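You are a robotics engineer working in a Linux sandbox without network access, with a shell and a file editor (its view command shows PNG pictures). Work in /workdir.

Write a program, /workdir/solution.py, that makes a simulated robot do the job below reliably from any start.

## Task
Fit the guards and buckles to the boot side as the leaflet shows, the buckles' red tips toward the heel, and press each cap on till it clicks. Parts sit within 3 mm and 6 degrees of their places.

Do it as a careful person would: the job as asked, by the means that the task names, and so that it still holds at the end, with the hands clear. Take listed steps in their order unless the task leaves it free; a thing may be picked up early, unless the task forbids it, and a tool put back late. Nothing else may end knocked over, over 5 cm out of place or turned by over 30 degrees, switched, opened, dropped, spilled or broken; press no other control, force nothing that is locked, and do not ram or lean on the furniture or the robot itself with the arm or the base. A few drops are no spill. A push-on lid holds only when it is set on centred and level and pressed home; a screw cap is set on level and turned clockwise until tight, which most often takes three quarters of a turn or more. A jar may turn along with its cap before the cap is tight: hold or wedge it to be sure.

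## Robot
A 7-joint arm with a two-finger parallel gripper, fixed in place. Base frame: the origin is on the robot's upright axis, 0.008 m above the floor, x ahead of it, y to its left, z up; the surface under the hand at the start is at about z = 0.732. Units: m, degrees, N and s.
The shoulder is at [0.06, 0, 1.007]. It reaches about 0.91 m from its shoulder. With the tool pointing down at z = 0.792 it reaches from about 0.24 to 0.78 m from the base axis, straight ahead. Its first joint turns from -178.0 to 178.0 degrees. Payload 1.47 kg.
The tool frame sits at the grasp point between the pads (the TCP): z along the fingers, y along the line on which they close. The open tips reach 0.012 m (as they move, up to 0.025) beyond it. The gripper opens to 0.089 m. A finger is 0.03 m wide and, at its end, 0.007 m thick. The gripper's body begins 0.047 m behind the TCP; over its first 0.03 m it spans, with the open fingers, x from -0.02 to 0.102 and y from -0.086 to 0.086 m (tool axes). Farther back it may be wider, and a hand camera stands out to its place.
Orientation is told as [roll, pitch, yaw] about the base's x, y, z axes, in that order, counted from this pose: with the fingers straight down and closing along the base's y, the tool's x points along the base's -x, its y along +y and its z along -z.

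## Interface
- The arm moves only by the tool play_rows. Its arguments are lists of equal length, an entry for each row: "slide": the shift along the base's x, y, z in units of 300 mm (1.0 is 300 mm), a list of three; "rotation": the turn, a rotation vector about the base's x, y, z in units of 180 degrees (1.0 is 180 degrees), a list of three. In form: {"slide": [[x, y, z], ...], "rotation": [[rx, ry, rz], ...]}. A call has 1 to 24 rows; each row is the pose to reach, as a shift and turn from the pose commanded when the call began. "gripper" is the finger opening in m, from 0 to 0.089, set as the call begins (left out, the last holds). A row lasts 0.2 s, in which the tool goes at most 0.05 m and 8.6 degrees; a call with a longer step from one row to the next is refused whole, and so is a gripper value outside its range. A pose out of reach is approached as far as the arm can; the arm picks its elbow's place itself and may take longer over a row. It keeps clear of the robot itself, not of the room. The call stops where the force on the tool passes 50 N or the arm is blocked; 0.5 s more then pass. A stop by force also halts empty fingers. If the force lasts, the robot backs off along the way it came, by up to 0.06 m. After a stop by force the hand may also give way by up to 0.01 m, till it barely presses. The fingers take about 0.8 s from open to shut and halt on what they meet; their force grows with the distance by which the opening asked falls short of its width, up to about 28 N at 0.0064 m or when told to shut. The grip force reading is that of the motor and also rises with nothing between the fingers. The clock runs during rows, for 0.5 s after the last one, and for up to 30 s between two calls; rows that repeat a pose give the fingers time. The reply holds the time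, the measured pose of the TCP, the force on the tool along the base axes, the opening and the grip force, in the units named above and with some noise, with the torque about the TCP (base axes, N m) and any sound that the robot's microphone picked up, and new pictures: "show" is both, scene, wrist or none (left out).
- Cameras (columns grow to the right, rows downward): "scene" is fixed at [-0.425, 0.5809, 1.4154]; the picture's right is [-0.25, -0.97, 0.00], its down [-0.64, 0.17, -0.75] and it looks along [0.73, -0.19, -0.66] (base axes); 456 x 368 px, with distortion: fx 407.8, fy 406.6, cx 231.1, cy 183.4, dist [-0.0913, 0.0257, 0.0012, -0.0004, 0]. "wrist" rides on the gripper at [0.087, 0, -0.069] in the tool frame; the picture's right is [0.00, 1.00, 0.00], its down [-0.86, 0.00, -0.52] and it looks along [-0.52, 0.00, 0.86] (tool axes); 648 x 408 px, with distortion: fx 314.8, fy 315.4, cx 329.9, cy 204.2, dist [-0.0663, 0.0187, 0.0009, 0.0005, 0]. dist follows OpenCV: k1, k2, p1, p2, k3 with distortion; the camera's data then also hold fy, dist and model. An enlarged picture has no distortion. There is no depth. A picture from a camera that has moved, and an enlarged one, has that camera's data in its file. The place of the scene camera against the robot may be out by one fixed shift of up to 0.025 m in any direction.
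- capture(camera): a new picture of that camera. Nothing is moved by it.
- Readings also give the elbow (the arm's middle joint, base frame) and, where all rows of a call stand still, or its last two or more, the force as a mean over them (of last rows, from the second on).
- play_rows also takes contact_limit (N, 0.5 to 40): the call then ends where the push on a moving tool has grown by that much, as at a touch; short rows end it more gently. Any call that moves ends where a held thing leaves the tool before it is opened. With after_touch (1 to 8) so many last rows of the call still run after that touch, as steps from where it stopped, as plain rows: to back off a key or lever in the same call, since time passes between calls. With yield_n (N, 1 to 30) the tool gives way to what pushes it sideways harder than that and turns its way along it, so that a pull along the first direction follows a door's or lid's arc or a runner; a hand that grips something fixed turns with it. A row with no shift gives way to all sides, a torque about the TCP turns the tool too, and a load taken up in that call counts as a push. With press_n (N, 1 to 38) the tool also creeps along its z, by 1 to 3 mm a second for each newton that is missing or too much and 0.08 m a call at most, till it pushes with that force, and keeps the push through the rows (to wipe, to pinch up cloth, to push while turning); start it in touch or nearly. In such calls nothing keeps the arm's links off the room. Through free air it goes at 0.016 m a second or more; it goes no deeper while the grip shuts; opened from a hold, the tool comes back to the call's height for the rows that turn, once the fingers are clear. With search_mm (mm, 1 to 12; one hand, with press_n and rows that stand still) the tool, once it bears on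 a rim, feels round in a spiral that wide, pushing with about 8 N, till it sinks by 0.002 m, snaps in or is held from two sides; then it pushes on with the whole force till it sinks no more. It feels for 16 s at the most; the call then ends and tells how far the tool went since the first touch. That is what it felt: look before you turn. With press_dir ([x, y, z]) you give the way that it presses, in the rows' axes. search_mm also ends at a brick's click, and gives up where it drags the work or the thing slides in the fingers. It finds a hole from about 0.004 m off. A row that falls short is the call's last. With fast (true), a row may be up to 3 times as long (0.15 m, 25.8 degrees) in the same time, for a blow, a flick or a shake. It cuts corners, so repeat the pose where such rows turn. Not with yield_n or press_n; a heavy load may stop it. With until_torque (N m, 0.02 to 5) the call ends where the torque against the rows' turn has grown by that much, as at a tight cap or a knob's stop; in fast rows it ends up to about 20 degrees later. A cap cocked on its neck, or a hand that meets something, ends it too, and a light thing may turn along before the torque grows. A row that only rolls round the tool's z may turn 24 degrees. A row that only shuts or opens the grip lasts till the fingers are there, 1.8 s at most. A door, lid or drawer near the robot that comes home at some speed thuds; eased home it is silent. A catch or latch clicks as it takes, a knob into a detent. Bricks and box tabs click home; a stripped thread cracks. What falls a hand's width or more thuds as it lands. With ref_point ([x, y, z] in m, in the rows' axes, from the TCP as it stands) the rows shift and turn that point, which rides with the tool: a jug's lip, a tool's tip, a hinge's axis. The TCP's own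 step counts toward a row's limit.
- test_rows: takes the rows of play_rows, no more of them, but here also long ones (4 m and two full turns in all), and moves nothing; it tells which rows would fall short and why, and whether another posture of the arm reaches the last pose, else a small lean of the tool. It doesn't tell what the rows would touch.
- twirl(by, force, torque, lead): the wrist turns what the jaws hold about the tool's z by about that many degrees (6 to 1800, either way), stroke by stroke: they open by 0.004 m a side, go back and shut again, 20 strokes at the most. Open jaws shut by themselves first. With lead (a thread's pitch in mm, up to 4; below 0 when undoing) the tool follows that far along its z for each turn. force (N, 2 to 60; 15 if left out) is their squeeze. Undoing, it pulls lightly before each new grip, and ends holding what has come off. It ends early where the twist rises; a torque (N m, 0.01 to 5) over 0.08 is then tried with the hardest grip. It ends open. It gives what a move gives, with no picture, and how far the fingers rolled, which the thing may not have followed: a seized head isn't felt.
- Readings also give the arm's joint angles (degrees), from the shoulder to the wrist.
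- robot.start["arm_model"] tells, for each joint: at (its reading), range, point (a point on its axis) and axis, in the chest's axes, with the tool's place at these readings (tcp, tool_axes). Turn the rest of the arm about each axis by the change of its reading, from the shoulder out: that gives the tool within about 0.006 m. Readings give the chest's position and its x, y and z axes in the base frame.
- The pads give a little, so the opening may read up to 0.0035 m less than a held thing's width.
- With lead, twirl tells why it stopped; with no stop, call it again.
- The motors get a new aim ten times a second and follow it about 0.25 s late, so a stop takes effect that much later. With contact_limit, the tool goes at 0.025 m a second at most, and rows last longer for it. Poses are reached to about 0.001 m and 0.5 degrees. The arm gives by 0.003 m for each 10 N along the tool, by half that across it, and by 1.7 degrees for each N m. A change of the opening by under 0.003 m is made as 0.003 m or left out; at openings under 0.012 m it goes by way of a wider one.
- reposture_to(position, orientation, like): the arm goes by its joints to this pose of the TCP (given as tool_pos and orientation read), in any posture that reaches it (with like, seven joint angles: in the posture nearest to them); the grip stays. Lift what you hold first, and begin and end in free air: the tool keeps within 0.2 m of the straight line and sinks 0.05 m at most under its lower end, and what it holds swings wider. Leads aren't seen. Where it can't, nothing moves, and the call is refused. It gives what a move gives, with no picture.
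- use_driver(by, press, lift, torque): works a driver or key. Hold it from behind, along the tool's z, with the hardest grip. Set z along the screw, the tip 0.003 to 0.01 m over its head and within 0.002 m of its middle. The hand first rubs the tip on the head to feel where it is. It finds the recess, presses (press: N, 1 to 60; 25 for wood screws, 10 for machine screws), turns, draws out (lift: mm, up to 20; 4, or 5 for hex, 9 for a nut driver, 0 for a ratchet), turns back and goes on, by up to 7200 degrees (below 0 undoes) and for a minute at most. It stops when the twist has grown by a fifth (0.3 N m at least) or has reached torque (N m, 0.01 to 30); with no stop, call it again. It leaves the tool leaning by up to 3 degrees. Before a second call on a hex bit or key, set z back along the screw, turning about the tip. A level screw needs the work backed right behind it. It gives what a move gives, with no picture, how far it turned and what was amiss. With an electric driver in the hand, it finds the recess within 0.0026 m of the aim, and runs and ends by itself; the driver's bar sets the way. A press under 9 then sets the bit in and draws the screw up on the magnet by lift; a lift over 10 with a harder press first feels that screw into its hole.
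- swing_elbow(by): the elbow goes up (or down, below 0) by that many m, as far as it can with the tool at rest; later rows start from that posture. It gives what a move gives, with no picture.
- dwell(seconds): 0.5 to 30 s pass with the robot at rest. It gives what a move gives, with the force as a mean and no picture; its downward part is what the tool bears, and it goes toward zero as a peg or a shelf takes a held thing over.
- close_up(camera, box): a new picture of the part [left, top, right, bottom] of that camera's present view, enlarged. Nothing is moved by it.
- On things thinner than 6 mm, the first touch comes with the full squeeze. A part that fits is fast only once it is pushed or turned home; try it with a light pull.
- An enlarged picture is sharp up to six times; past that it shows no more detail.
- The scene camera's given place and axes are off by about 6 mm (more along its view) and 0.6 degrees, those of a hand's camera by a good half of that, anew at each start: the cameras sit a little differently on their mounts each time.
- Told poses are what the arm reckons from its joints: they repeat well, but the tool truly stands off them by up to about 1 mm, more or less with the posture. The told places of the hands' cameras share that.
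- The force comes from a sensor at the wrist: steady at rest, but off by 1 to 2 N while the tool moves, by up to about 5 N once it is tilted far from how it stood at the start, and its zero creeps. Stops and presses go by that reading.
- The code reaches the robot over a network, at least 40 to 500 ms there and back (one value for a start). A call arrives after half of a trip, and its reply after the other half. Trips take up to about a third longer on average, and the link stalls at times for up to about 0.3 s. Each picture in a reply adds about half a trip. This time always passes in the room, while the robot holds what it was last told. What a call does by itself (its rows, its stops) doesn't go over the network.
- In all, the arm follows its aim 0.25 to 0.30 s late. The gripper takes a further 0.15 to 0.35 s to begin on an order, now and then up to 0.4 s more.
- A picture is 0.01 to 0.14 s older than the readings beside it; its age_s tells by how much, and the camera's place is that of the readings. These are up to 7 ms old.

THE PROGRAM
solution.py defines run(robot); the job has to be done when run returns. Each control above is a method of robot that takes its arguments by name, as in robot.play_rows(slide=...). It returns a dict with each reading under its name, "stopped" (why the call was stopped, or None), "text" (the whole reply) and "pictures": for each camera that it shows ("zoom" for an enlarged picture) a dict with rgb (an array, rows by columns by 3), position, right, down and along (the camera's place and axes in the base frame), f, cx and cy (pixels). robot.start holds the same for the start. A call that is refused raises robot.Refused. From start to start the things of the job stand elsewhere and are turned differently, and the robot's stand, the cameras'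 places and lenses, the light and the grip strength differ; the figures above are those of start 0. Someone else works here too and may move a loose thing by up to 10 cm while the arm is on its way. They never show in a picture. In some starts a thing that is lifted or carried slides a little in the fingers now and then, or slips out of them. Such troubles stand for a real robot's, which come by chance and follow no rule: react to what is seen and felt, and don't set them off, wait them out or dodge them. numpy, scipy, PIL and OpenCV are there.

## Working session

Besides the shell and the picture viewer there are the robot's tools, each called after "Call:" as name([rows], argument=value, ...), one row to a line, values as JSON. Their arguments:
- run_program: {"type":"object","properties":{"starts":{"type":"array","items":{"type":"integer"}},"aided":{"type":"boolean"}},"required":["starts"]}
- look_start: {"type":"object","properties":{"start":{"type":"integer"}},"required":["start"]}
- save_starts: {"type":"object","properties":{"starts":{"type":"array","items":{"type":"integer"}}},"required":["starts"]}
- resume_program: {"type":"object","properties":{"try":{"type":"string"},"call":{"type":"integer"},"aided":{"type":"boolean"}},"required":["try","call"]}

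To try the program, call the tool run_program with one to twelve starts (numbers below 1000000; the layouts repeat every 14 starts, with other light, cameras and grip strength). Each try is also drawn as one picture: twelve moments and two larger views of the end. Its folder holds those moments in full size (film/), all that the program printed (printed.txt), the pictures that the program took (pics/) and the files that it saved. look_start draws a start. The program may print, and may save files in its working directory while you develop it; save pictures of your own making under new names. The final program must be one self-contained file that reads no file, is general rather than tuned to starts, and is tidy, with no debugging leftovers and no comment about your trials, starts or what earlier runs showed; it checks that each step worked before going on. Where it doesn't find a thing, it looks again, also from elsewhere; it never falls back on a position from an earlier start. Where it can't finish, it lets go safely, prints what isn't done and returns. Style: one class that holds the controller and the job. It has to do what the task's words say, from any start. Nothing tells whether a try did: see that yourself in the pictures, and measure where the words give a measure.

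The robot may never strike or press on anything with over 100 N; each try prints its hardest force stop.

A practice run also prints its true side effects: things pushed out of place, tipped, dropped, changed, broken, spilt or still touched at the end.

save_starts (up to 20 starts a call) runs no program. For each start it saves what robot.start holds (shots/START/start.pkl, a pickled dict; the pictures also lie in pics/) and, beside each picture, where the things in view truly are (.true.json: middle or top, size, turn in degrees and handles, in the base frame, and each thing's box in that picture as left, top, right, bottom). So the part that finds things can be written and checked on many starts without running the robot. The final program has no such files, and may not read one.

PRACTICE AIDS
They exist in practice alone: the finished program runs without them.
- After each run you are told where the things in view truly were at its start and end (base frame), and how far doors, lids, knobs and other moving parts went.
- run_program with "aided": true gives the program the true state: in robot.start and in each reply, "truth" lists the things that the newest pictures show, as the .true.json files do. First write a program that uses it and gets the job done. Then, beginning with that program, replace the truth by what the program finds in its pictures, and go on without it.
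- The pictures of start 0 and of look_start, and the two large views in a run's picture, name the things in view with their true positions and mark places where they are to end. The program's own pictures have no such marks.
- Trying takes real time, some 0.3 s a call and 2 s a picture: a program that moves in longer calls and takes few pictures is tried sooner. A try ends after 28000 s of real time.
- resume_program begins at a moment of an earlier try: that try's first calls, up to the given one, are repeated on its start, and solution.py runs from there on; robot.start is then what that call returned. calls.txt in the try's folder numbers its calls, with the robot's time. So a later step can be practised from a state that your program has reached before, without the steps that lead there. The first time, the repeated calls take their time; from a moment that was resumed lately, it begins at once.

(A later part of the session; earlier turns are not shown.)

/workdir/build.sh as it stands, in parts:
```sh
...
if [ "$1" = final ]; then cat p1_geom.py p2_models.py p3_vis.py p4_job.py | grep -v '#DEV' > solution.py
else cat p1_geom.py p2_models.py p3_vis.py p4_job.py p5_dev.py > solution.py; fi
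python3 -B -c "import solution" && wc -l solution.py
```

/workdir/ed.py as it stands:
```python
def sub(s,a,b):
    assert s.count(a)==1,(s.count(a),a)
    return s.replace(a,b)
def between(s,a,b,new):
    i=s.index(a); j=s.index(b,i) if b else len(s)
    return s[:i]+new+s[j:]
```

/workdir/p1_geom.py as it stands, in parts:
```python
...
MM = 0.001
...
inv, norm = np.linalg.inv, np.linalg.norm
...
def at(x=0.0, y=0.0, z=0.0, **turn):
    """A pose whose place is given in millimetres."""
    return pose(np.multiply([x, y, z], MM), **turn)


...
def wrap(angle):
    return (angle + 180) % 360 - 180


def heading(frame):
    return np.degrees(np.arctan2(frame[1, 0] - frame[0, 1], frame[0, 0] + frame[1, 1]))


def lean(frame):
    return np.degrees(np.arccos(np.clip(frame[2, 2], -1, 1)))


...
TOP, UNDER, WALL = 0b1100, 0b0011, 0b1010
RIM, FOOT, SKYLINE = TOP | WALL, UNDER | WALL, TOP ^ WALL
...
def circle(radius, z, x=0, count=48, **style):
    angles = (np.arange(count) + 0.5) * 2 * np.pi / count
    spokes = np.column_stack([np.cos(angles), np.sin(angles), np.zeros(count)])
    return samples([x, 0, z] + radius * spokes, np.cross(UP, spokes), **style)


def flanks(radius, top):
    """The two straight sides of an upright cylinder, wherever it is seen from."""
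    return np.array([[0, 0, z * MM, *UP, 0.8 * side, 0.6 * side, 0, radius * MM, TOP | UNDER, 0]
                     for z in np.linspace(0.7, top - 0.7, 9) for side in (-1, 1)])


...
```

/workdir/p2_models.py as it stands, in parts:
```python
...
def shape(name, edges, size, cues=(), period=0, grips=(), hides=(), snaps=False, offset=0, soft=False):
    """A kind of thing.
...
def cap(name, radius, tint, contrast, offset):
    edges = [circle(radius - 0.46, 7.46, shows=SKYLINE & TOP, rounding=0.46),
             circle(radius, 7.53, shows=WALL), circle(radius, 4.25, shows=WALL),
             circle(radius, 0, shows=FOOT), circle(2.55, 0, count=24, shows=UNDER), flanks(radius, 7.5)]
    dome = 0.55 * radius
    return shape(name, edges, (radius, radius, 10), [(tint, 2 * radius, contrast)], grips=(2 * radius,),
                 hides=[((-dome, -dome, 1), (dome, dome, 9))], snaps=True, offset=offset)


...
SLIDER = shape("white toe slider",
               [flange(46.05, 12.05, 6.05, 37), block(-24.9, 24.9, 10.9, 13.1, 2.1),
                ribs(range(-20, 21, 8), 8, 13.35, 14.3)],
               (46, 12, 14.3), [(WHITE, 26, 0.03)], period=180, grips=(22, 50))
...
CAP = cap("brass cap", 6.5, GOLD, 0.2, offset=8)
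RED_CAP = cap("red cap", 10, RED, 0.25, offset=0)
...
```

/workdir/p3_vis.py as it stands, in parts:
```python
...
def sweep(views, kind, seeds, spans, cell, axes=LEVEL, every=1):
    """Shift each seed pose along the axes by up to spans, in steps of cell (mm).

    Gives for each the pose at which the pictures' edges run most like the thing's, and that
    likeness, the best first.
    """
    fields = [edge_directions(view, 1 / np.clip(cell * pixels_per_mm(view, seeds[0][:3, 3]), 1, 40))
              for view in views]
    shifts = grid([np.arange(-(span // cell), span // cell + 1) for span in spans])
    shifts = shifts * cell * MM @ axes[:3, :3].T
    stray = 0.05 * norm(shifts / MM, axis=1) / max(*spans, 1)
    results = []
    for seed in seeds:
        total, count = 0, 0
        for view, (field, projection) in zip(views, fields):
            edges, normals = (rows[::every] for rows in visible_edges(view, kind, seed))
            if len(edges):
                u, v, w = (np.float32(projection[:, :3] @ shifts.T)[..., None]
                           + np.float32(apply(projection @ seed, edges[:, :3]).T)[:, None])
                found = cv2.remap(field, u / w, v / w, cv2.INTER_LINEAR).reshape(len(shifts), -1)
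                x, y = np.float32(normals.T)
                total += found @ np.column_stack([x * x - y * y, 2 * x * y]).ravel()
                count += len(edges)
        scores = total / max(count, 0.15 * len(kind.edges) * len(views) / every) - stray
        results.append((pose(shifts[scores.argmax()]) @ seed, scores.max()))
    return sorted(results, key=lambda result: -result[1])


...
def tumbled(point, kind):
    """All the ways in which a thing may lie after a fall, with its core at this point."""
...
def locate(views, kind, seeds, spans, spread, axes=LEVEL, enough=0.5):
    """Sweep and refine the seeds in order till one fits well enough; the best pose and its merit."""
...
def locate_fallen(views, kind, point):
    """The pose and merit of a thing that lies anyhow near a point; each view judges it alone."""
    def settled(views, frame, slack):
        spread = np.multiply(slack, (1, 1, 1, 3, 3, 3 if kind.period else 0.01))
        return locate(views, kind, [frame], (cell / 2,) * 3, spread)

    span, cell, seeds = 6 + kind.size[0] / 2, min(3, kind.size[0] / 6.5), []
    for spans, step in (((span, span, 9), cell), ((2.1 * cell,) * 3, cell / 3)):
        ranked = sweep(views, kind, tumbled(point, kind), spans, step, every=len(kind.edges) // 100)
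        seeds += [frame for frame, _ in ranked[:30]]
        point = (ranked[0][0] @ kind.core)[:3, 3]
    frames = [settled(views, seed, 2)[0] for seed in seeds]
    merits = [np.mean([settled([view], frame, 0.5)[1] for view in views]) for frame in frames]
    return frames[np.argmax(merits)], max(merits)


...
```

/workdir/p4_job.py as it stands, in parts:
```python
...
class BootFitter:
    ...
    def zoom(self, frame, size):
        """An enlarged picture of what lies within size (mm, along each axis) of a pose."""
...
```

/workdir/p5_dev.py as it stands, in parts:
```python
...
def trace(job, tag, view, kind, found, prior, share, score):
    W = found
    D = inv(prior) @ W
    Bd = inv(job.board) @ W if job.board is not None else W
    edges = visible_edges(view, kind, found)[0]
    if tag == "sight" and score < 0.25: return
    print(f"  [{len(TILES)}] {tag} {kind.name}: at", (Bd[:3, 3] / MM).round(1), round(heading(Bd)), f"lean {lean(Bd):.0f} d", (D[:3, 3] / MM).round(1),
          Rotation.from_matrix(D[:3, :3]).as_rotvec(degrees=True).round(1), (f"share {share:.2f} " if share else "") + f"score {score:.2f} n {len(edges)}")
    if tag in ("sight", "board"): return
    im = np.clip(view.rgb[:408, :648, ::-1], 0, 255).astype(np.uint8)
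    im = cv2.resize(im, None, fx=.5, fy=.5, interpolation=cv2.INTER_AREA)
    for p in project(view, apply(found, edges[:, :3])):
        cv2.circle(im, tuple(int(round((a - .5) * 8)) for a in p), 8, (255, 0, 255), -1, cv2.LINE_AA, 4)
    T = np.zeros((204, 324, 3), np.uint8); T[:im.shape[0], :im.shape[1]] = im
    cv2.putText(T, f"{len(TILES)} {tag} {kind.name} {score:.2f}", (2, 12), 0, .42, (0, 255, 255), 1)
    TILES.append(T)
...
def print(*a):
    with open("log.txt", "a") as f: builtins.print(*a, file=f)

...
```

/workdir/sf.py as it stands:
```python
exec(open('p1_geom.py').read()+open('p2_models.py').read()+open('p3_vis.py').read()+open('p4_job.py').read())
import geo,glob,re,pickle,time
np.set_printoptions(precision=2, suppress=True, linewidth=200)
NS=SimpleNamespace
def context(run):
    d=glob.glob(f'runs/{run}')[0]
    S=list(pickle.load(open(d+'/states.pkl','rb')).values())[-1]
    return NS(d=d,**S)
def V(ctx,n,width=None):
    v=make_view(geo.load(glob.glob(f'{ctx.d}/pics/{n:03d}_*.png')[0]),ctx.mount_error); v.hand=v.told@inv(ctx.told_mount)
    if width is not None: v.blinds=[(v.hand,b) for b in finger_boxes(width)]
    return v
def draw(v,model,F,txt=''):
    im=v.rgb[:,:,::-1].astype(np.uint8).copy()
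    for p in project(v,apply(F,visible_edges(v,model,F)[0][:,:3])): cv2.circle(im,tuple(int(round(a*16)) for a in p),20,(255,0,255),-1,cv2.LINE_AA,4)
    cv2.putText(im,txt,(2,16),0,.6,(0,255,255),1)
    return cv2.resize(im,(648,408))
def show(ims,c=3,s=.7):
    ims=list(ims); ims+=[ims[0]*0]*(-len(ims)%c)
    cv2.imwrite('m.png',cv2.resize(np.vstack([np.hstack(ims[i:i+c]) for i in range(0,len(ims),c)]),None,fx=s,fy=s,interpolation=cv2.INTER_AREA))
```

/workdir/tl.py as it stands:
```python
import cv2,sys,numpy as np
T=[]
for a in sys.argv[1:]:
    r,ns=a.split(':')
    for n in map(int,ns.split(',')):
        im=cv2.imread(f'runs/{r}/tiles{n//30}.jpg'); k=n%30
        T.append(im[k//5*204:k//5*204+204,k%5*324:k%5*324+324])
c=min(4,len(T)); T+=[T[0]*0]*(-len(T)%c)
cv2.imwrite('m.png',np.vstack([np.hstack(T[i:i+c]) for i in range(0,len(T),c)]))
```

```bash
cd /workdir && grep -v "sight\|board boot" runs/023_start0/log.txt | sed -n '46,175p' | cut -c1-140 | grep -v "measure [ygr]\|press\|width"; python3 tl.py 022_start8:27,28,29,36,46,47,48,30
```

```text
   down [-0.69 -0.22 -0.  ] [41.0, 25.2, -27.5, 124.9, 20.5, 34.1, -34.8] None
  [20] held brass cap: at [-38.2  69.1  34.5] 0 lean 1 d [-3.7  0.4 -1.8] [0.2 0.4 0. ] score 0.75 n 61
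   STOP 657.2 stopped in row 5: the held thing left the tool; the commanded pose is now the measured one 3.8 None [16.97 81.1  62.37]
the brass cap slipped out of the fingers; looking again
  [22] measure brass cap: at [452.7 -30.7 -14. ] 0 lean 0 d [-0.1  0.1  0. ] [-0.2 -0.3  0.1] score 0.76 n 114
  [25] measure brass cap: at [-45.6 100.4  -0.3] 0 lean 0 d [ 1.   0.2 -0.3] [ 0.4 -0.   0.2] score 0.55 n 112
survey 666.8 5 []
== call 90 seat 13 brass cap 666.8
  [26] measure buckle: at [-6.3 69.8  0.9] 0 lean 0 d [-0.3  0.8  0.9] [-0.2 -0.1  0. ] score 0.61 n 281
pick brass cap 671.1 [30.  0.  0.] [  8.     0.   -21.39] 20.0 28.6
  [27] measure brass cap: at [-45.  100.4   1.5] 0 lean 0 d [ 0.5 -0.   1.8] [-0.1  0.  -0.4] score 0.49 n 112
   down [ 0.31 -0.14  0.08] [65.9, 36.2, 5.0, 99.0, -4.2, 45.0, -96.4] None
  [28] held brass cap: at [-44.3  69.8  45.4] 0 lean 13 d [-10.3   0.2   9.9] [ -0.6 -13.1  -0.1] score 0.49 n 60
  [29] held brass cap: at [139.9  95.7  46.3] -90 lean 37 d [ 4.  -0.   0.2] [  0.1 -36.6  -0.4] score 0.54 n 40
   put [ 0.25  0.69 21.37] 1 50 [-1.5, -0.3, 1.2] [34.4, 38.0, 20.7, 141.4, 11.7, -49.0, -16.7]
pick brass cap 694.8 [-90.   0.  -0.] [  8.    -0.   -21.39] 27.0 22.8
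  [30] measure brass cap: at [140.4 106.8  -1.7] -90 lean 0 d [-6.8  0.3  1.3] [0.  0.4 0.2] score 0.47 n 112
   down [ 0.65 -0.64 -0.05] [74.5, 36.6, -26.3, 103.8, 21.9, 44.8, -12.8] None
  [31] held brass cap: at [-44.6  69.4  45.9] 0 lean 13 d [-10.2   0.1   9.8] [ -0.1 -13.5  -0. ] score 0.46 n 60
  [32] held brass cap: at [140.   95.3  46.4] -90 lean 36 d [ 4.2  0.  -0. ] [  0.2 -35.9   0. ] score 0.53 n 30
   put [ 0.26  1.09 21.4 ] 1 50 [-1.3, -0.3, 0.8] [24.4, 41.1, 32.7, 140.5, 18.0, -49.9, -27.7]
pick brass cap 721.7 [-90.   0.  -0.] [  8.    -0.   -21.39] 27.0 22.8
  [33] measure brass cap: at [140.  105.7  -1.8] -90 lean 0 d [-5.7  0.   1.2] [0.1 0.3 0.2] score 0.47 n 112
   down [ 0.56 -0.23 -0.42] [79.9, 38.5, -32.7, 103.4, 27.6, 46.5, -16.4] None
  [34] held brass cap: at [-49.5  68.   35.6] 0 lean 49 d [-15.1  -0.8  -0.6] [-0.  49.4  0. ] score 0.55 n 89
  [35] held brass cap: at [148.4 101.1  36.2] 0 lean 2 d [7.6 1.  8.9] [  0.1 -51.5   0.1] score 0.23 n 60
   put [-0.1   0.19  4.22] 50 0 [-0.9, -0.5, 1.0] [67.6, 32.8, -18.3, 107.6, 14.4, 42.1, -98.1]
pick brass cap 749.8 [0. 0. 0.] [  8.     0.   -21.39] 27.0 22.7
  [36] measure brass cap: at [149.9 101.4  -3.4] 0 lean 1 d [ 9.9  1.4 -0.4] [-0.5 -0.5 -0.2] score 0.33 n 112
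  [37] examine brass cap: at [150.7 100.6   6.7] 88 lean 177 d [10.7  0.6 -0.3] [-128.   124.     2.7] score 0.57 n 136
  [38] examine brass cap: at [150.7 100.6   6.7] 88 lean 177 d [10.7  0.6 -0.3] [-128.   124.     2.7] score 0.57 n 136
  [39] examine brass cap: at [150.7 100.6   6.7] 88 lean 177 d [10.7  0.6 -0.3] [-128.   124.     2.7] score 0.57 n 118
pick brass cap 762.8 [-178.   -0.   -0.] [ 11.5   -0.   -21.39] 27.0 28.7
   down [-0.16  0.12 -0.38] [89.7, 42.9, -46.6, 105.8, 40.5, 49.5, 61.6] None
  [40] held brass cap: at [139.8  95.2  44.1] -91 lean 120 d [-0.2  0.1 -0.2] [-0.1 -0.5  0. ] score 0.39 n 84
   put [-0.26  0.34  7.09] 120 60 [-1.3, 0.0, 1.1] [85.9, 52.8, -36.5, 140.5, -4.9, -65.5, 32.3]
pick brass cap 795.0 [-90.   0.  -0.] [  8.     0.   -21.39] 27.0 22.8
  [41] measure brass cap: at [139.6 105.9  -1.9] -90 lean 0 d [-5.9 -0.4  1.1] [0.  0.4 0.5] score 0.48 n 112
   down [ 0.37  0.22 -0.31] [26.2, 37.1, 28.2, 103.8, -23.7, 45.2, 16.8] None
  [42] held brass cap: at [-43.9  69.7  44.7] 0 lean 15 d [-9.2  0.5  9.1] [  0.2 -15.3   0. ] score 0.38 n 64
  [43] held brass cap: at [139.8  97.6  46.4] -90 lean 29 d [ 2.3 -0.4  0.6] [ -2.7 -28.4  -0.4] score 0.52 n 56
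   put [ 0.44  0.15 21.23] 2 43 [-1.0, -0.4, 0.7] [91.1, 42.6, -48.4, 138.3, -31.6, -41.1, 47.9]
pick brass cap 820.9 [-90.   0.  -0.] [  8.    -0.   -21.39] 27.0 22.8
  [44] measure brass cap: at [140.  103.9  -1.9] -89 lean 0 d [-3.9  0.   1.1] [0.  0.4 1.2] score 0.47 n 112
   down [0.06 0.1  0.13] [18.7, 39.9, 37.1, 103.4, -31.3, 47.8, 20.3] None
  [45] held brass cap: at [-45.5  69.6  45.6] 0 lean 13 d [-10.7   0.3   9.3] [  0.6 -13.3   0.1] score 0.37 n 60
  [46] held brass cap: at [140.4 101.3  48. ] -90 lean 0 d [-1.  -0.1  1.5] [-0.9  0.3  0. ] score 0.42 n 60
   put [ 0.22 -0.11 18.96] 0 13 [-0.8, 0.2, 0.8] [15.7, 30.9, 34.7, 120.7, -40.0, 25.3, 30.0]
pick brass cap 845.5 [-90.   0.  -0.] [  8.     0.   -21.39] 27.0 22.8
  [47] measure brass cap: at [140.3  91.3  -1.7] -90 lean 0 d [8.7 0.3 1.3] [-0.   0.3  0.4] score 0.50 n 112
   down [ 0.07 -0.04 -0.43] [17.3, 37.9, 37.6, 107.0, -31.2, 45.9, 21.7] None
the brass cap wouldn't go onto its post; looking again
  [48] held brass cap: at [140.6 110.6  46.3] -90 lean 13 d [-11.2   0.5  10.2] [  0.3 -13.3   0. ] score 0.39 n 64
   put [-0.32  0.25 19.19] 0 13 [-0.8, 0.0, 0.8] [16.9, 30.7, 33.6, 120.6, -39.0, 25.1, 29.8]
  [50] measure brass cap: at [452.4 -30.5 -14. ] 0 lean 0 d [-1.1  0.9 -0. ] [-0.1 -0.2  0. ] score 0.75 n 114
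   elbow [-9.0, 21.3, 75.5, 118.2, -24.1, 58.8, -61.2] [58.2, 6.0, 2.9, 119.6, -0.6, 54.4, -78.0]
  [54] measure brass cap: at [141.   93.3  -3. ] 0 lean 0 d [-0.6  0.1 -0. ] [-0.2  0.4  0.1] score 0.45 n 112
survey 877.5 5 []
== call 213 seat 13 brass cap 877.5
  [55] measure buckle: at [-6.3 69.6  0.9] 0 lean 0 d [-0.3  0.6  0.9] [-0.5 -0.  -0. ] score 0.64 n 281
pick brass cap 881.6 [-15.   0.  -0.] [  8.     0.   -21.39] 27.0 23.3
  [56] measure brass cap: at [140.   92.7  -1.6] 0 lean 0 d [-1.  -0.7  1.4] [ 0.3 -0.1 -0.3] score 0.52 n 112
   down [-0.33  0.03  0.  ] [56.9, 30.3, -5.2, 109.7, 4.0, 40.1, -75.1] None
  [57] held brass cap: at [-44.9  69.6  45.2] 0 lean 13 d [-11.    0.7   9.9] [  0.3 -13.4   0. ] score 0.42 n 60
  [58] held brass cap: at [140.2  95.7  46.5] -90 lean 38 d [ 4.3 -0.7  0.2] [ -0.9 -38.   -0.2] score 0.47 n 55
   put [-0.15  0.97 21.29] 1 52 [-1.0, -0.3, 0.8] [34.5, 39.3, 20.4, 141.3, 10.9, -51.7, -16.4]
pick brass cap 907.4 [-90.   0.  -0.] [  8.     0.   -21.39] 27.0 22.8
  [59] measure brass cap: at [140.2 106.6  -1.8] -86 lean 0 d [-6.6  0.2  1.2] [0.1 0.3 4.4] score 0.49 n 112
   down [0.07 0.31 0.08] [74.5, 36.7, -26.3, 103.5, 21.8, 45.1, -16.6] None
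  [60] held brass cap: at [-44.4  69.1  45.8] 0 lean 14 d [-10.6   0.1   9.9] [  0.  -13.8   0. ] score 0.45 n 60
  [61] held brass cap: at [140.3  96.3  46. ] -90 lean 30 d [ 3.5 -0.1 -0.4] [ -0.3 -29.6  -0.1] score 0.50 n 42
   put [-0.34  0.27 21.33] 0 43 [-1.1, -0.3, 0.8] [27.4, 34.8, 30.9, 139.4, 25.0, -37.4, -29.5]
pick brass cap 932.7 [-90.   0.  -0.] [  8.     0.   -21.39] 27.0 22.8
  [62] measure brass cap: at [140.2 103.2  -1.8] -90 lean 0 d [-3.2  0.2  1.2] [0.1 0.4 0.4] score 0.46 n 112
   down [ 0.02 -0.66 -0.62] [79.6, 38.0, -32.1, 104.0, 26.8, 46.2, -16.2] None
   STOP 945.9 stopped in row 14: the held thing left the tool; the commanded pose is now the measured one 4.8 None [-42.35  68.56  61.9 ]
the brass cap slipped out of the fingers; looking again
  [64] measure brass cap: at [452.6 -30.4 -14. ] 0 lean 0 d [-1.   0.7 -0. ] [-0.1 -0.2 -0.1] score 0.74 n 114
  [68] measure brass cap: at [-86.5 113.5  -2.9] 0 lean 0 d [0.4 0.2 0.1] [-0.2 -0.2  0.3] score 0.60 n 114
survey 956.1 5 []
== call 263 seat 13 brass cap 956.1
  [69] measure buckle: at [-6.4 69.8  1.1] 0 lean 0 d [-0.4  0.8  1.1] [-0.1 -0.   0. ] score 0.60 n 281
pick brass cap 960.1 [0. 0. 0.] [  8.    -0.   -21.39] 27.0 22.0
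  [70] measure brass cap: at [-87.1 113.6  -2.4] 0 lean 0 d [-0.6  0.2  0.5] [ 0.3  0.1 -0.1] score 0.79 n 112
   down [ 0.09 -0.01  0.06] [82.8, 42.9, -11.9, 89.0, 10.8, 49.3, -73.0] None
  [71] held brass cap: at [-33.7  68.8  35.8] 0 lean 0 d [ 0.3  0.2 -0.6] [-0.3  0.3  0. ] score 0.72 n 60
   in [0.35 0.33 2.48] [-1.2, -0.4, 0.8] [82.7, 31.5, -13.5, 107.0, 9.8, 42.5, -75.5] stopped in row 8: the force on the tool 
  [72] held brass cap: at [-33.9  69.5   7.7] 0 lean 0 d [-0.4  0.1  1. ] [ 0.  -0.3  0. ] score 0.62 n 60
   seated [-0.02  0.41  3.5 ]
  [73] held brass cap: at [-33.8  69.   35.6] 0 lean 1 d [ 0.5 -0.  -0.5] [-0.2  0.4  0. ] score 0.68 n 60
   in [ 0.41 -0.04  1.51] [-1.0, -0.6, 0.7] [81.7, 31.3, -12.4, 107.5, 9.5, 41.8, -75.6] None
  [74] held brass cap: at [-34.1  69.2   6.1] 0 lean 0 d [-0.4  0.1  0.2] [ 0.2 -0.4 -0. ] score 0.60 n 63
   seated [-0.04  0.09  1.76]
  [75] measure brass cap: at [-33.9  69.3   4.4] 1 lean 0 d [0.1 0.3 0.4] [0.1 0.1 0.6] score 0.83 n 112
== call 296 seat 14 brass cap 1000.2
  [76] measure buckle: at [-6.3 69.7  0.9] 0 lean 0 d [-0.3  0.7  0.9] [-0.1 -0.  -0. ] score 0.65 n 257
pick brass cap 1002.5 [-45.   0.  -0.] [  8.     0.   -21.39] 27.0 6.5
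  [77] measure brass cap: at [452.4 -30.7 -13.6] 0 lean 0 d [-0.2 -0.3  0.4] [0.1 0.2 0.2] score 0.81 n 112
   down [-0.18 -0.29  0.56] [44.4, 31.0, -30.0, 116.7, 24.6, 38.2, -96.3] None
  [78] held brass cap: at [22.2 69.3 33.7] 180 lean 0 d [-0.9 -0.  -1.3] [-0.3 -0.2 -0. ] score 0.60 n 63
   in [-0.4  -0.1   1.35] [-1.3, -0.5, 2.1] [105.0, 38.2, -46.4, 110.2, 36.6, 48.0, 79.3] None
  [79] held brass cap: at [21.9 68.7  5.5] -180 lean 0 d [0.8 0.3 0.1] [ 0.1 -0.   0. ] score 0.71 n 61
   seated [0.42 0.17 1.48]
```

View /workdir/m.png

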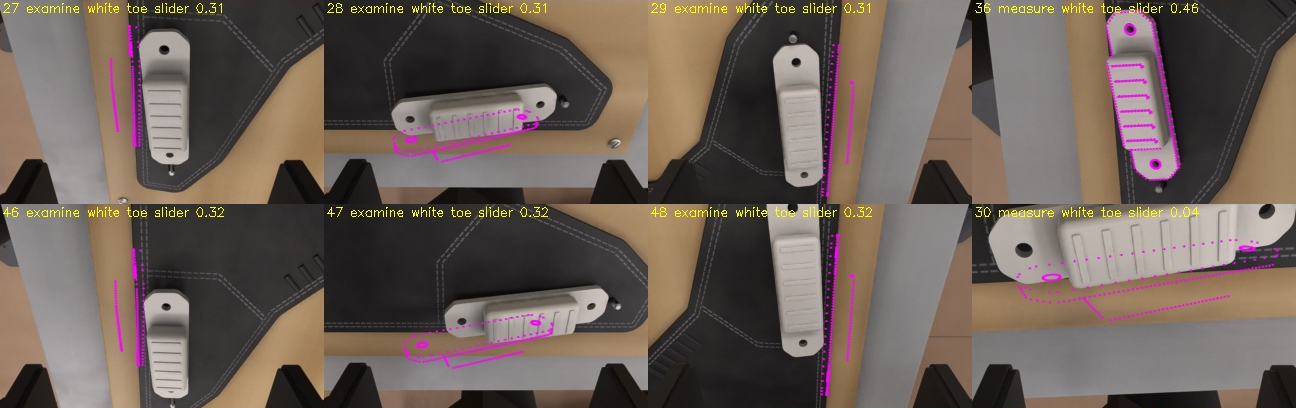

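```bash
cd /workdir && python3 tl.py 023_start0:7,9,10,25,27,28,29,30,34,35,37,38,39,40,56,72
```

```text
(no output)
```

View /workdir/m.png

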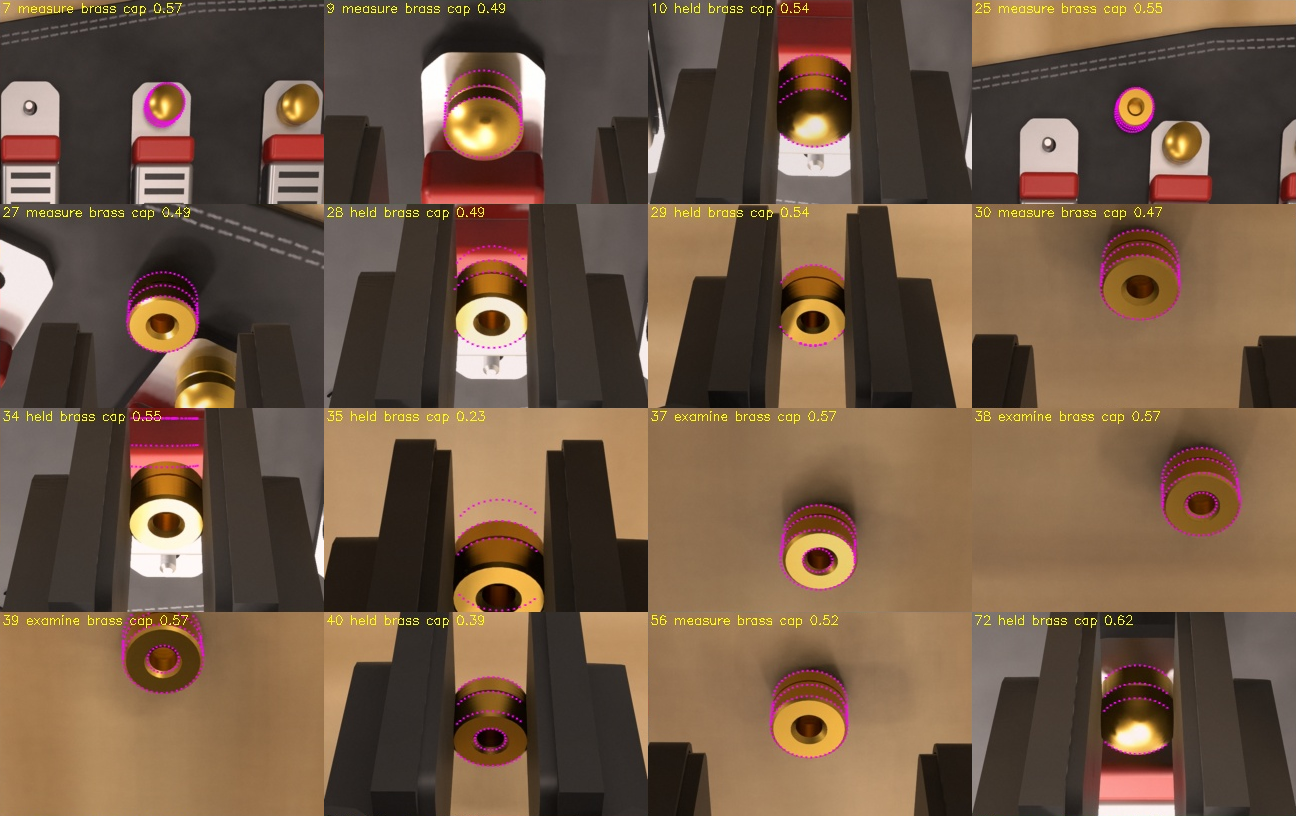

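```bash
cd /workdir && python3 - <<'E'
from ed import *
t=open('p3_vis.py').read()
t=sub(t,'''                total += found @ np.column_stack([x * x - y * y, 2 * x * y]).ravel()
''','''                ways = np.column_stack([x * x - y * y, 2 * x * y])
                rarity = 1 - ways @ ways.mean(0)
                total += found @ (ways * rarity[:, None]).ravel() / max(rarity.mean(), 0.75)
''')
t=sub(t,'''    likeness, the best first.''','''    likeness, the best first. Edges count for less the more of them run the same way.''')
open('p3_vis.py','w').write(t)
t=open('p5_dev.py').read()
t=sub(t,'''{tag} {kind.name}: at"''','''c{job.robot.n} {tag} {kind.name}: at"''')
open('p5_dev.py','w').write(t)
E
cat > t1.py <<'E'
exec(open('sf.py').read())
import sys
c=context(sys.argv[1])
for f in sorted(glob.glob(c.d+'/pics/*zoom.json'))[:int(sys.argv[2])]:
    n=int(f.split('/')[-1][:3]); v=V(c,n); H=inv(c.board)@v.hand
    if H[2,3]<.1: print(n,(H[:3,3]/MM).round(),round(heading(H)),end=' | ')
E
python3 t1.py 022_start8 52; echo; python3 t1.py 023_start0 60
```

```text
138 [203. -86.  67.] 180 | 140 [202. -85.  67.] -90 | 143 [203. -86.  67.] 0 | 146 [123. -72.  70.] 0 | 148 [124. -72.  70.] -90 | 150 [124. -72.  70.] -180 | 153 [ 115. -106.   61.] -93 | 155 [116. -86.  70.] 180 | 157 [116. -86.  70.] -90 | 160 [115. -86.  70.] 0 | 180 [122. -72.  70.] -180 | 182 [123. -72.  70.] -90 | 185 [122. -71.  70.] 0 | 188 [ 95. -74.  70.] 0 | 190 [ 95. -74.  69.] -90 | 192 [ 94. -74.  70.] -180 | 195 [  95. -106.   61.] -93 | 197 [ 95. -86.  70.] -180 | 
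384 [ -6. 117.  62.] 0 | 387 [-42. 118.  62.] 0 | 393 [-42. 117.  62.] 0 | 399 [-39. 116.  28.] 0 | 413 [-34. 117.  62.] 0 | 415 [ -6. 117.  62.] 0 | 417 [406. -13.  62.] -45 | 424 [ 30. 117.  62.] -180 | 428 [ 30. 118.  32.] 180 | 441 [ 22. 117.  62.] -180 | 443 [-6. 69. 62.] 180 | 446 [442. -64.  62.] -105 | 452 [-42.  68.  63.] 0 | 465 [-6. 69. 62.] 0 | 467 [-53.  97.  62.] 30 | 474 [-42.  69.  62.] 0 | 477 [139.  94.  62.] -90 | 483 [140. 108.  62.] -90 | 489 [-42.  69.  62.] 0 | 492 [139.  93.  62.] -90 | 500 [140. 108.  62.] -90 | 506 [-42.  69.  62.] 0 | 509 [144. 101.  63.] 0 | 516 [132. 100.  61.] 0 | 519 [140. 100.  67.] 0 | 521 [140. 100.  67.] -90 | 523 [140. 100.  67.] -180 | 530 [139.  87.  62.] -90 | 538 [140. 108.  62.] -90 | 544 [-43.  69.  62.] 0 | 547 [139.  94.  62.] -90 | 553 [139. 108.  62.] -90 | 559 [-42.  69.  62.] 0 | 563 [140.  94.  62.] -90 | 569 [140. 108.  62.] -90 | 575 [140. 107.  62.] -90 | 593 [-6. 69. 62.] 0 | 596 [133.  95.  62.] -15 | 602 [-42.  69.  62.] 0 | 605 [140.  94.  62.] -90 | 612 [140. 108.  62.] -90 | 
```

```bash
cd /workdir && cat > t.py <<'E'
exec(open('sf.py').read())
c=context('022_start8')
ims=[]
for ns,p in (((146,148,150),(124,-72)),((188,190,192),(95,-74)),((138,140,143),(203,-86))):
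  views=[V(c,n,87) for n in ns]
  kind=SLIDER
  point=(c.board@at(*p,10))[:3,3]
  span, cell = 6 + kind.size[0] / 2, min(3, kind.size[0] / 6.5)
  for spans, step in (((span, span, 9), cell), ((2.1 * cell,) * 3, cell / 3)):
    t=time.time()
    ranked = sweep(views, kind, tumbled(point, kind), spans, step, every=len(kind.edges) // 100)
    point = (ranked[0][0] @ kind.core)[:3, 3]
    print(time.time()-t,len(ranked)); k=0
    for i,(f,s) in enumerate(ranked):
        B=inv(c.board)@f; e=Rotation.from_matrix(B[:3,:3]).as_euler('ZYX',degrees=True)
        ok=lean(B)<25 and abs(wrap(2*(e[0]-4)))<10; k+=ok
        if i<3 or ok and k<4: print(i,(B@kind.core)[:3,3]/MM,e.round(),round(s,2))
  t=time.time(); f,m=locate_fallen(views,kind,(c.board@at(*p,10))[:3,3]); print('=>',time.time()-t,m,lean(f))
  ims+=[draw(v,kind,f) for v in views]
show(ims)
E
python3 t.py
```

```text
7.888970851898193 1650
0 [119.71 -67.81  16.01] [-176.   -0.   -0.] 0.35
1 [117.61 -69.95  10.01] [-176.  -12.   -0.] 0.35
2 [117.61 -69.95  13.01] [-176.   -0.   20.] 0.33
6.477589130401611 1650
0 [119.73 -69.22  14.01] [-176.  -12.   -0.] 0.68
1 [119.73 -69.22  15.01] [-176.   -0.   -0.] 0.64
2 [119.73 -69.22  13.01] [-176.  -12.  -20.] 0.54
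=> 21.753341913223267 0.7878893488401153 9.658119294055203
8.245320081710815 1650
0 [ 92.86 -71.91  16.  ] [-176.   24.   20.] 0.32
1 [ 99.2  -69.72  16.  ] [-176.   12.   -0.] 0.32
2 [ 80.13 -72.04   7.01] [-176.   24.   -0.] 0.32
6 [118.26 -67.38  12.99] [-176.  -12.   -0.] 0.3
7.039622783660889 1650
0 [ 97.08 -70.44  13.  ] [-176.   12.   -0.] 0.46
1 [ 98.5  -70.43  14.  ] [-176.   -0.   -0.] 0.46
2 [ 92.84 -70.5   17.  ] [178.  24.  -0.] 0.45
4 [ 94.26 -70.48  16.  ] [-176.   24.   -0.] 0.43
=> 20.42902445793152 0.8175730827957267 4.2968677364846215
7.143934726715088 1650
0 [215.5  -64.65  19.01] [  94.   24. -100.] 0.24
1 [ 190.56 -111.61   18.98] [-164.   12.  -40.] 0.2
2 [ 192.71 -113.7    18.98] [-158.   -0.  -40.] 0.19
171 [179.49 -71.4    1.03] [-176.   12.   20.] 0.14
281 [181.59 -69.26   1.03] [-176.   -0.   20.] 0.13
302 [183.69 -67.11   1.03] [-176.  -12.   -0.] 0.13
6.615249156951904 1650
0 [218.31 -63.21  22.01] [130. -24. 100.] 0.14
1 [216.91 -64.64  20.01] [ 100.   24. -100.] 0.14
2 [216.18 -62.53  20.02] [  94.   12. -100.] 0.14
120 [219.77 -67.44  23.01] [-176.  -24.   -0.] 0.08
191 [212.02 -69.65  25.01] [-176.  -12.   20.] 0.07
309 [216.27 -71.01  20.01] [-176.  -12.   -0.] 0.05
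=> 19.88787317276001 0.0353676758418182 101.20310396460441
```

```bash
cd /workdir && cat > t.py <<'E'
exec(open('sf.py').read())
c=context('022_start8')
ims=[]
def d(f,kind): B=inv(c.board)@f; return (B@kind.core)[:3,3]/MM,Rotation.from_matrix(B[:3,:3]).as_euler('ZYX',degrees=True)
for ns,p in (((146,148,150),(124,-72)),((188,190,192),(95,-74))):
  views=[V(c,n,87) for n in ns]
  kind=SLIDER
  f,m=locate_fallen(views,kind,(c.board@at(*p,10))[:3,3]); print('=>',m,d(f,kind))
  for k in range(3):
    f,m=locate(views,kind,[f],(1.5,)*3,(2,2,2,6,6,6)); print(m,d(f,kind))
c=context('023_start0')
views=[V(c,n,87) for n in (519,521,523)]
f,m=locate_fallen(views,CAP,(c.board@at(150,100,7))[:3,3]); print(m,d(f,CAP))
for v in views:
    g,m=locate([v],CAP,[f],(.5,)*3,(.5,.5,.5,1,1,.01))
    for z in (0,.6,.9,1.2):
        print(z,np.array([sweep([v],shape('h',[circle(r,z,shows=UNDER)],(6,6,6)),[g],(0,0,0),.15)[0][1] for r in np.arange(1.8,3.7,.1)]))
    ims.append(draw(v,CAP,g))
show(ims,s=1)
E
python3 t.py
```

```text
=> 0.7878893488401153 (array([119.91, -69.58,  13.66]), array([-179.06,   -9.45,    2.11]))
0.6476347745323731 (array([119.78, -69.27,  15.35]), array([-176.28,   -6.5 ,   -5.99]))
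0.6492661440406821 (array([119.78, -69.27,  15.34]), array([-176.28,   -6.5 ,   -6.  ]))
0.6508933980801607 (array([119.78, -69.27,  15.34]), array([-176.28,   -6.5 ,   -6.  ]))
=> 0.8175730827957267 (array([120.13, -69.37,  14.99]), array([-176.27,   -1.28,   -4.17]))
0.6402921606904978 (array([119.8 , -69.39,  15.59]), array([-176.27,   -6.44,   -5.99]))
0.6394039010467994 (array([119.8 , -69.39,  15.59]), array([-176.27,   -6.44,   -5.99]))
0.6429467505622857 (array([119.79, -69.39,  15.59]), array([-176.27,   -6.44,   -5.98]))
0.5600594329839927 (array([150.62, 101.06,   1.47]), array([-139.63,    1.79,  177.71]))
0 [0.3  0.42 0.53 0.64 0.75 0.75 0.63 0.43 0.32 0.33 0.43 0.52 0.64 0.73 0.74 0.65 0.55 0.47 0.39]
0.6 [0.13 0.28 0.5  0.69 0.81 0.86 0.87 0.84 0.77 0.63 0.47 0.29 0.19 0.15 0.14 0.15 0.18 0.24 0.3 ]
0.9 [0.23 0.29 0.39 0.52 0.62 0.7  0.75 0.74 0.68 0.58 0.47 0.35 0.25 0.15 0.09 0.06 0.07 0.09 0.11]
1.2 [0.28 0.3  0.35 0.41 0.46 0.47 0.46 0.45 0.46 0.46 0.42 0.36 0.31 0.24 0.17 0.1  0.04 0.03 0.03]
0 [0.32 0.42 0.52 0.62 0.69 0.68 0.57 0.43 0.34 0.35 0.42 0.49 0.55 0.58 0.51 0.38 0.26 0.18 0.12]
0.6 [0.18 0.32 0.51 0.68 0.78 0.83 0.84 0.81 0.74 0.63 0.48 0.33 0.24 0.19 0.16 0.15 0.15 0.17 0.17]
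0.9 [0.29 0.35 0.43 0.52 0.64 0.76 0.82 0.81 0.73 0.6  0.47 0.37 0.26 0.17 0.12 0.1  0.09 0.1  0.11]
1.2 [0.37 0.39 0.41 0.44 0.5  0.57 0.62 0.63 0.6  0.54 0.47 0.39 0.31 0.24 0.17 0.11 0.07 0.06 0.06]
0 [0.38 0.53 0.66 0.76 0.8  0.73 0.54 0.26 0.06 0.03 0.15 0.36 0.57 0.65 0.59 0.5  0.42 0.36 0.29]
0.6 [0.3  0.47 0.67 0.81 0.86 0.83 0.77 0.69 0.57 0.38 0.2  0.06 0.02 0.04 0.11 0.2  0.28 0.32 0.32]
0.9 [ 0.4   0.44  0.49  0.6   0.72  0.78  0.79  0.74  0.62  0.44  0.28  0.13  0.03 -0.02 -0.01  0.04  0.1   0.17  0.24]
1.2 [ 0.44  0.46  0.45  0.44  0.5   0.61  0.69  0.66  0.55  0.42  0.31  0.22  0.16  0.07  0.   -0.02 -0.01  0.03  0.08]
```

View /workdir/m.png

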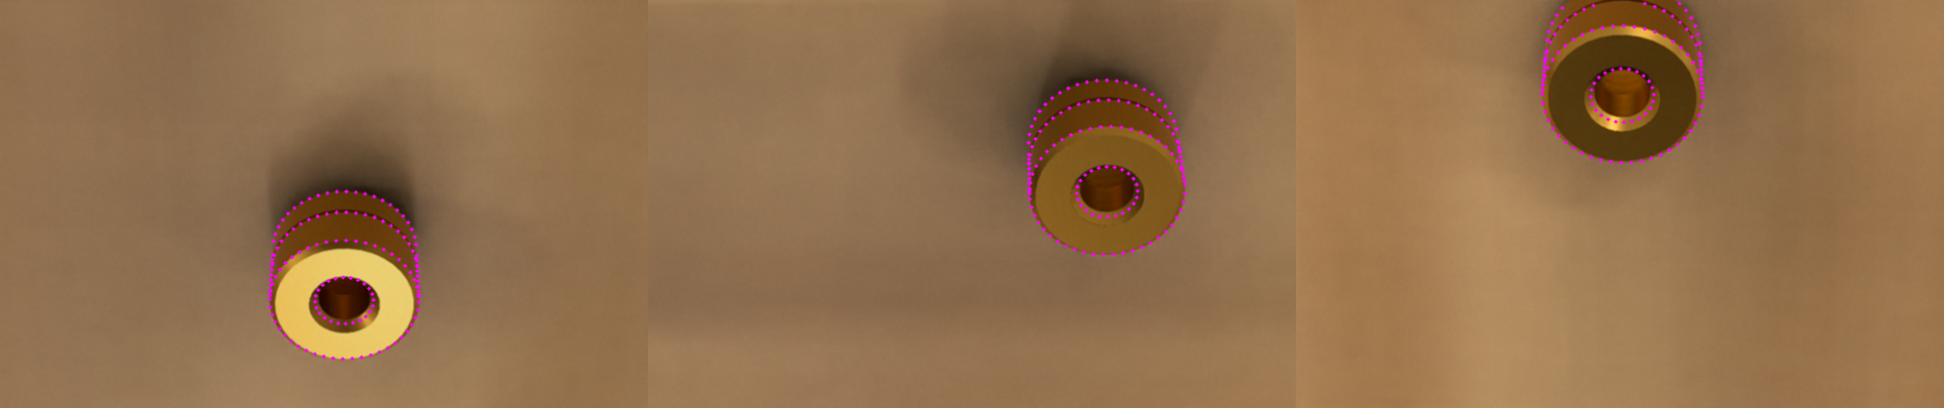

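```bash
cd /workdir && python3 - <<'E'
from ed import *
t=open('p2_models.py').read()
t=sub(t,'''circle(radius, 0, shows=FOOT), circle(2.55, 0, count=24, shows=UNDER), flanks(radius, 7.5)]''','''circle(radius, 0, shows=FOOT), flanks(radius, 7.5),
             circle(3.05, -0.3, count=24, shows=UNDER), circle(2.3, 0.5, count=24, shows=UNDER)]''')
open('p2_models.py','w').write(t)
t=open('p3_vis.py').read()
t=sub(t,'''    return frames[np.argmax(merits)], max(merits)''','''    return settled(views, frames[np.argmax(merits)], 2)[0], max(merits)''')
open('p3_vis.py','w').write(t)
E
cat > t.py <<'E'
exec(open('sf.py').read())
c=context('023_start0')
L=[l for l in open(c.d+'/log.txt') if re.search(r'\] (measure|held|examine)',l)]
Z=sorted(int(f.split('/')[-1][:3]) for f in glob.glob(c.d+'/pics/*zoom.json'))
print(len(L),len(Z))
for l,n in zip(L,Z):
    if 'measure' in l and 'cap' in l:
        kind=CAP if 'brass' in l else RED_CAP
        p=[float(x) for x in re.search(r'at \[(.*?)\]',l).group(1).split()]
        d=[float(x) for x in re.search(r'd \[(.*?)\]',l).group(1).split()]
        F=c.board@at(p[0],p[1],p[2]-d[2]); v=V(c,n)
        r=[locate([v],kind,[f],(3,3,0),(2,2,.3,.5,.5,2))[1] for f in (F,F@at(z=9.5,roll=180))]
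        print(l.split()[0],np.round(p),np.array(r),l.split('score')[1].strip())
E
python3 t.py
```

```text
95 95
[1] [453. -31. -14.] [0.71 0.41] 0.71 n 114
[2] [440. -72. -14.] [0.73 0.4 ] 0.71 n 111
[3] [412. -18. -14.] [0.74 0.43] 0.74 n 112
[4] [424.  23. -14.] [0.68 0.38] 0.69 n 112
[7] [-34. 118.   1.] [0.56 0.46] 0.57 n 112
[9] [-31. 117.   1.] [0.5  0.33] 0.49 n 112
[12] [-34. 117.   4.] [0.82 0.33] 0.81 n 109
[14] [411. -18. -14.] [0.78 0.33] 0.77 n 112
[17] [ 22. 117.   4.] [0.86 0.34] 0.86 n 112
[19] [440. -72. -14.] [0.79 0.36] 0.81 n 111
[22] [453. -31. -14.] [0.77 0.44] 0.76 n 114
[23] [424.  23. -14.] [0.71 0.38] 0.70 n 112
[25] [-46. 100.  -0.] [0.55 0.57] 0.55 n 112
[27] [-45. 100.   2.] [0.44 0.6 ] 0.49 n 112
[30] [140. 107.  -2.] [0.47 0.69] 0.47 n 112
[33] [140. 106.  -2.] [0.47 0.69] 0.47 n 112
[36] [150. 101.  -3.] [0.51 0.69] 0.33 n 112
[41] [140. 106.  -2.] [0.48 0.7 ] 0.48 n 112
[44] [140. 104.  -2.] [0.48 0.69] 0.47 n 112
[47] [140.  91.  -2.] [0.51 0.68] 0.50 n 112
[50] [452. -30. -14.] [0.74 0.42] 0.75 n 114
[51] [424.  23. -14.] [0.72 0.37] 0.73 n 112
[54] [141.  93.  -3.] [0.38 0.73] 0.45 n 112
[56] [140.  93.  -2.] [0.5  0.65] 0.52 n 112
[59] [140. 107.  -2.] [0.49 0.7 ] 0.49 n 112
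[62] [140. 103.  -2.] [0.46 0.69] 0.46 n 112
[64] [453. -30. -14.] [0.75 0.43] 0.74 n 114
[65] [424.  23. -13.] [0.71 0.38] 0.72 n 112
[68] [-86. 114.  -3.] [0.61 0.31] 0.60 n 114
[70] [-87. 114.  -2.] [0.78 0.33] 0.79 n 112
[75] [-34.  69.   4.] [0.82 0.33] 0.83 n 112
[77] [452. -31. -14.] [0.8  0.35] 0.81 n 112
[80] [22. 69.  4.] [0.85 0.33] 0.85 n 112
[91] [424.  23. -14.] [0.88 0.32] 0.87 n 110
[94] [ 0.  0. 19.] [0.8  0.31] 0.79 n 110
```

```bash
cd /workdir && cat > t.py <<'E'
import glob,re,numpy as np
R=[]
for f in glob.glob('runs/01[5-8]*/log.txt'):
    L=open(f).read().split('\n')
    for p,a,b in zip(L,L[1:],L[2:]):
        if a.startswith('pick') and 'measure' in b and not 'put' in p:
            d=[float(x) for x in re.search(r' d \[(.*?)\]',b).group(1).split()]
            R.append((np.hypot(*d[:2]),f[5:-8],b[:130]))
R.sort(reverse=True)
print(len(R))
for r in R[:16]: print(round(r[0],1),r[1],r[2])
E
python3 t.py
```

```text
349
10.3 016_start0   [110] measure yellow ankle pad: at [129.7  89.9  -2.8] 0.0 d [-10.3  -0.1   0.2] [ 0.  -0.4  0. ] share 0.00 score 0.84 n 139
10.0 016_start0   [122] measure yellow ankle pad: at [130.   90.7  -2.9] 0.0 d [-10.    0.7   0.1] [-0.1 -0.4  0. ] share 0.00 score 0.81 n 144
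9.9 016_start0   [126] measure yellow ankle pad: at [130.1  90.2  -2.7] 0.0 d [-9.9  0.2  0.3] [ 0.2 -0.5  0. ] share 0.00 score 0.82 n 141
9.6 016_start3   [133] measure yellow ankle pad: at [149.6  90.5  -1.9] 180.0 d [-9.6 -0.5  1.1] [-0.1 -1.  -0. ] share 0.00 score 0.59 n 143
8.7 016_start7   [102] measure yellow ankle pad: at [148.7  90.6  -2.7] 180.0 d [-8.7 -0.6  0.3] [-0.3  0.6 -0. ] share 0.00 score 0.12 n 150
8.6 016_start3   [137] measure yellow ankle pad: at [148.6  90.5  -2.9] 180.0 d [-8.6 -0.5  0.1] [-0.2  0.8 -0. ] share 0.00 score 0.10 n 149
8.5 016_start3   [117] measure yellow ankle pad: at [148.5  89.7  -3.1] -180.0 d [-8.5  0.3 -0.1] [-0.2  1.   0. ] share 0.00 score 0.12 n 149
8.2 016_start3   [125] measure yellow ankle pad: at [148.2  90.6  -3.2] 180.0 d [-8.2 -0.6 -0.2] [-0.8  1.1 -0. ] share 0.00 score 0.11 n 149
8.0 016_start0   [114] measure yellow ankle pad: at [132.1  90.9  -2.8] 0.0 d [-7.9  0.9  0.2] [ 0.1 -0.4  0. ] share 0.00 score 0.86 n 150
7.9 016_start7   [110] measure yellow ankle pad: at [147.9  90.   -2.8] 180.0 d [-7.9  0.   0.2] [-0.  1. -0.] share 0.00 score 0.11 n 150
5.9 018_start8   [46] measure white toe slider: at [122.5 -68.4   2.3] 3.5 d [5.7 1.6 2.4] [ 4.8  2.4 -1.6] share 0.00 score 0.51 n 361
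4.2 018_start2   [109] measure brass cap: at [135.8  89.6  -2.3] -0.0 d [-4.2 -0.4  0.7] [ 0.   0.1 -0. ] share 0.00 score 0.79 n 91
3.1 018_start10   [153] measure brass cap: at [  54.9 -100.    -2.9] -0.0 d [-3.1 -0.3  0. ] [-0.  -0.4 -0. ] share 0.00 score 0.15 n 94
3.1 018_start10   [131] measure brass cap: at [  54.8 -100.2   -2.9] 0.0 d [-3.  -0.6  0.1] [-0.4 -0.2  0. ] share 0.00 score 0.10 n 94
2.0 018_start11   [128] measure grey ankle disc: at [ 516.  -100.2  -18. ] -0.0 d [-1.7 -1.1 -0.1] [ 0.1 -0.   0. ] share 0.00 score 0.77 n 150
1.9 018_start8   [89] measure white toe slider: at [115.3 -71.    0.2] -0.0 d [-1.9  0.1  0. ] [ 0.1 -0.  -5. ] share 0.00 score 0.02 n 389
```

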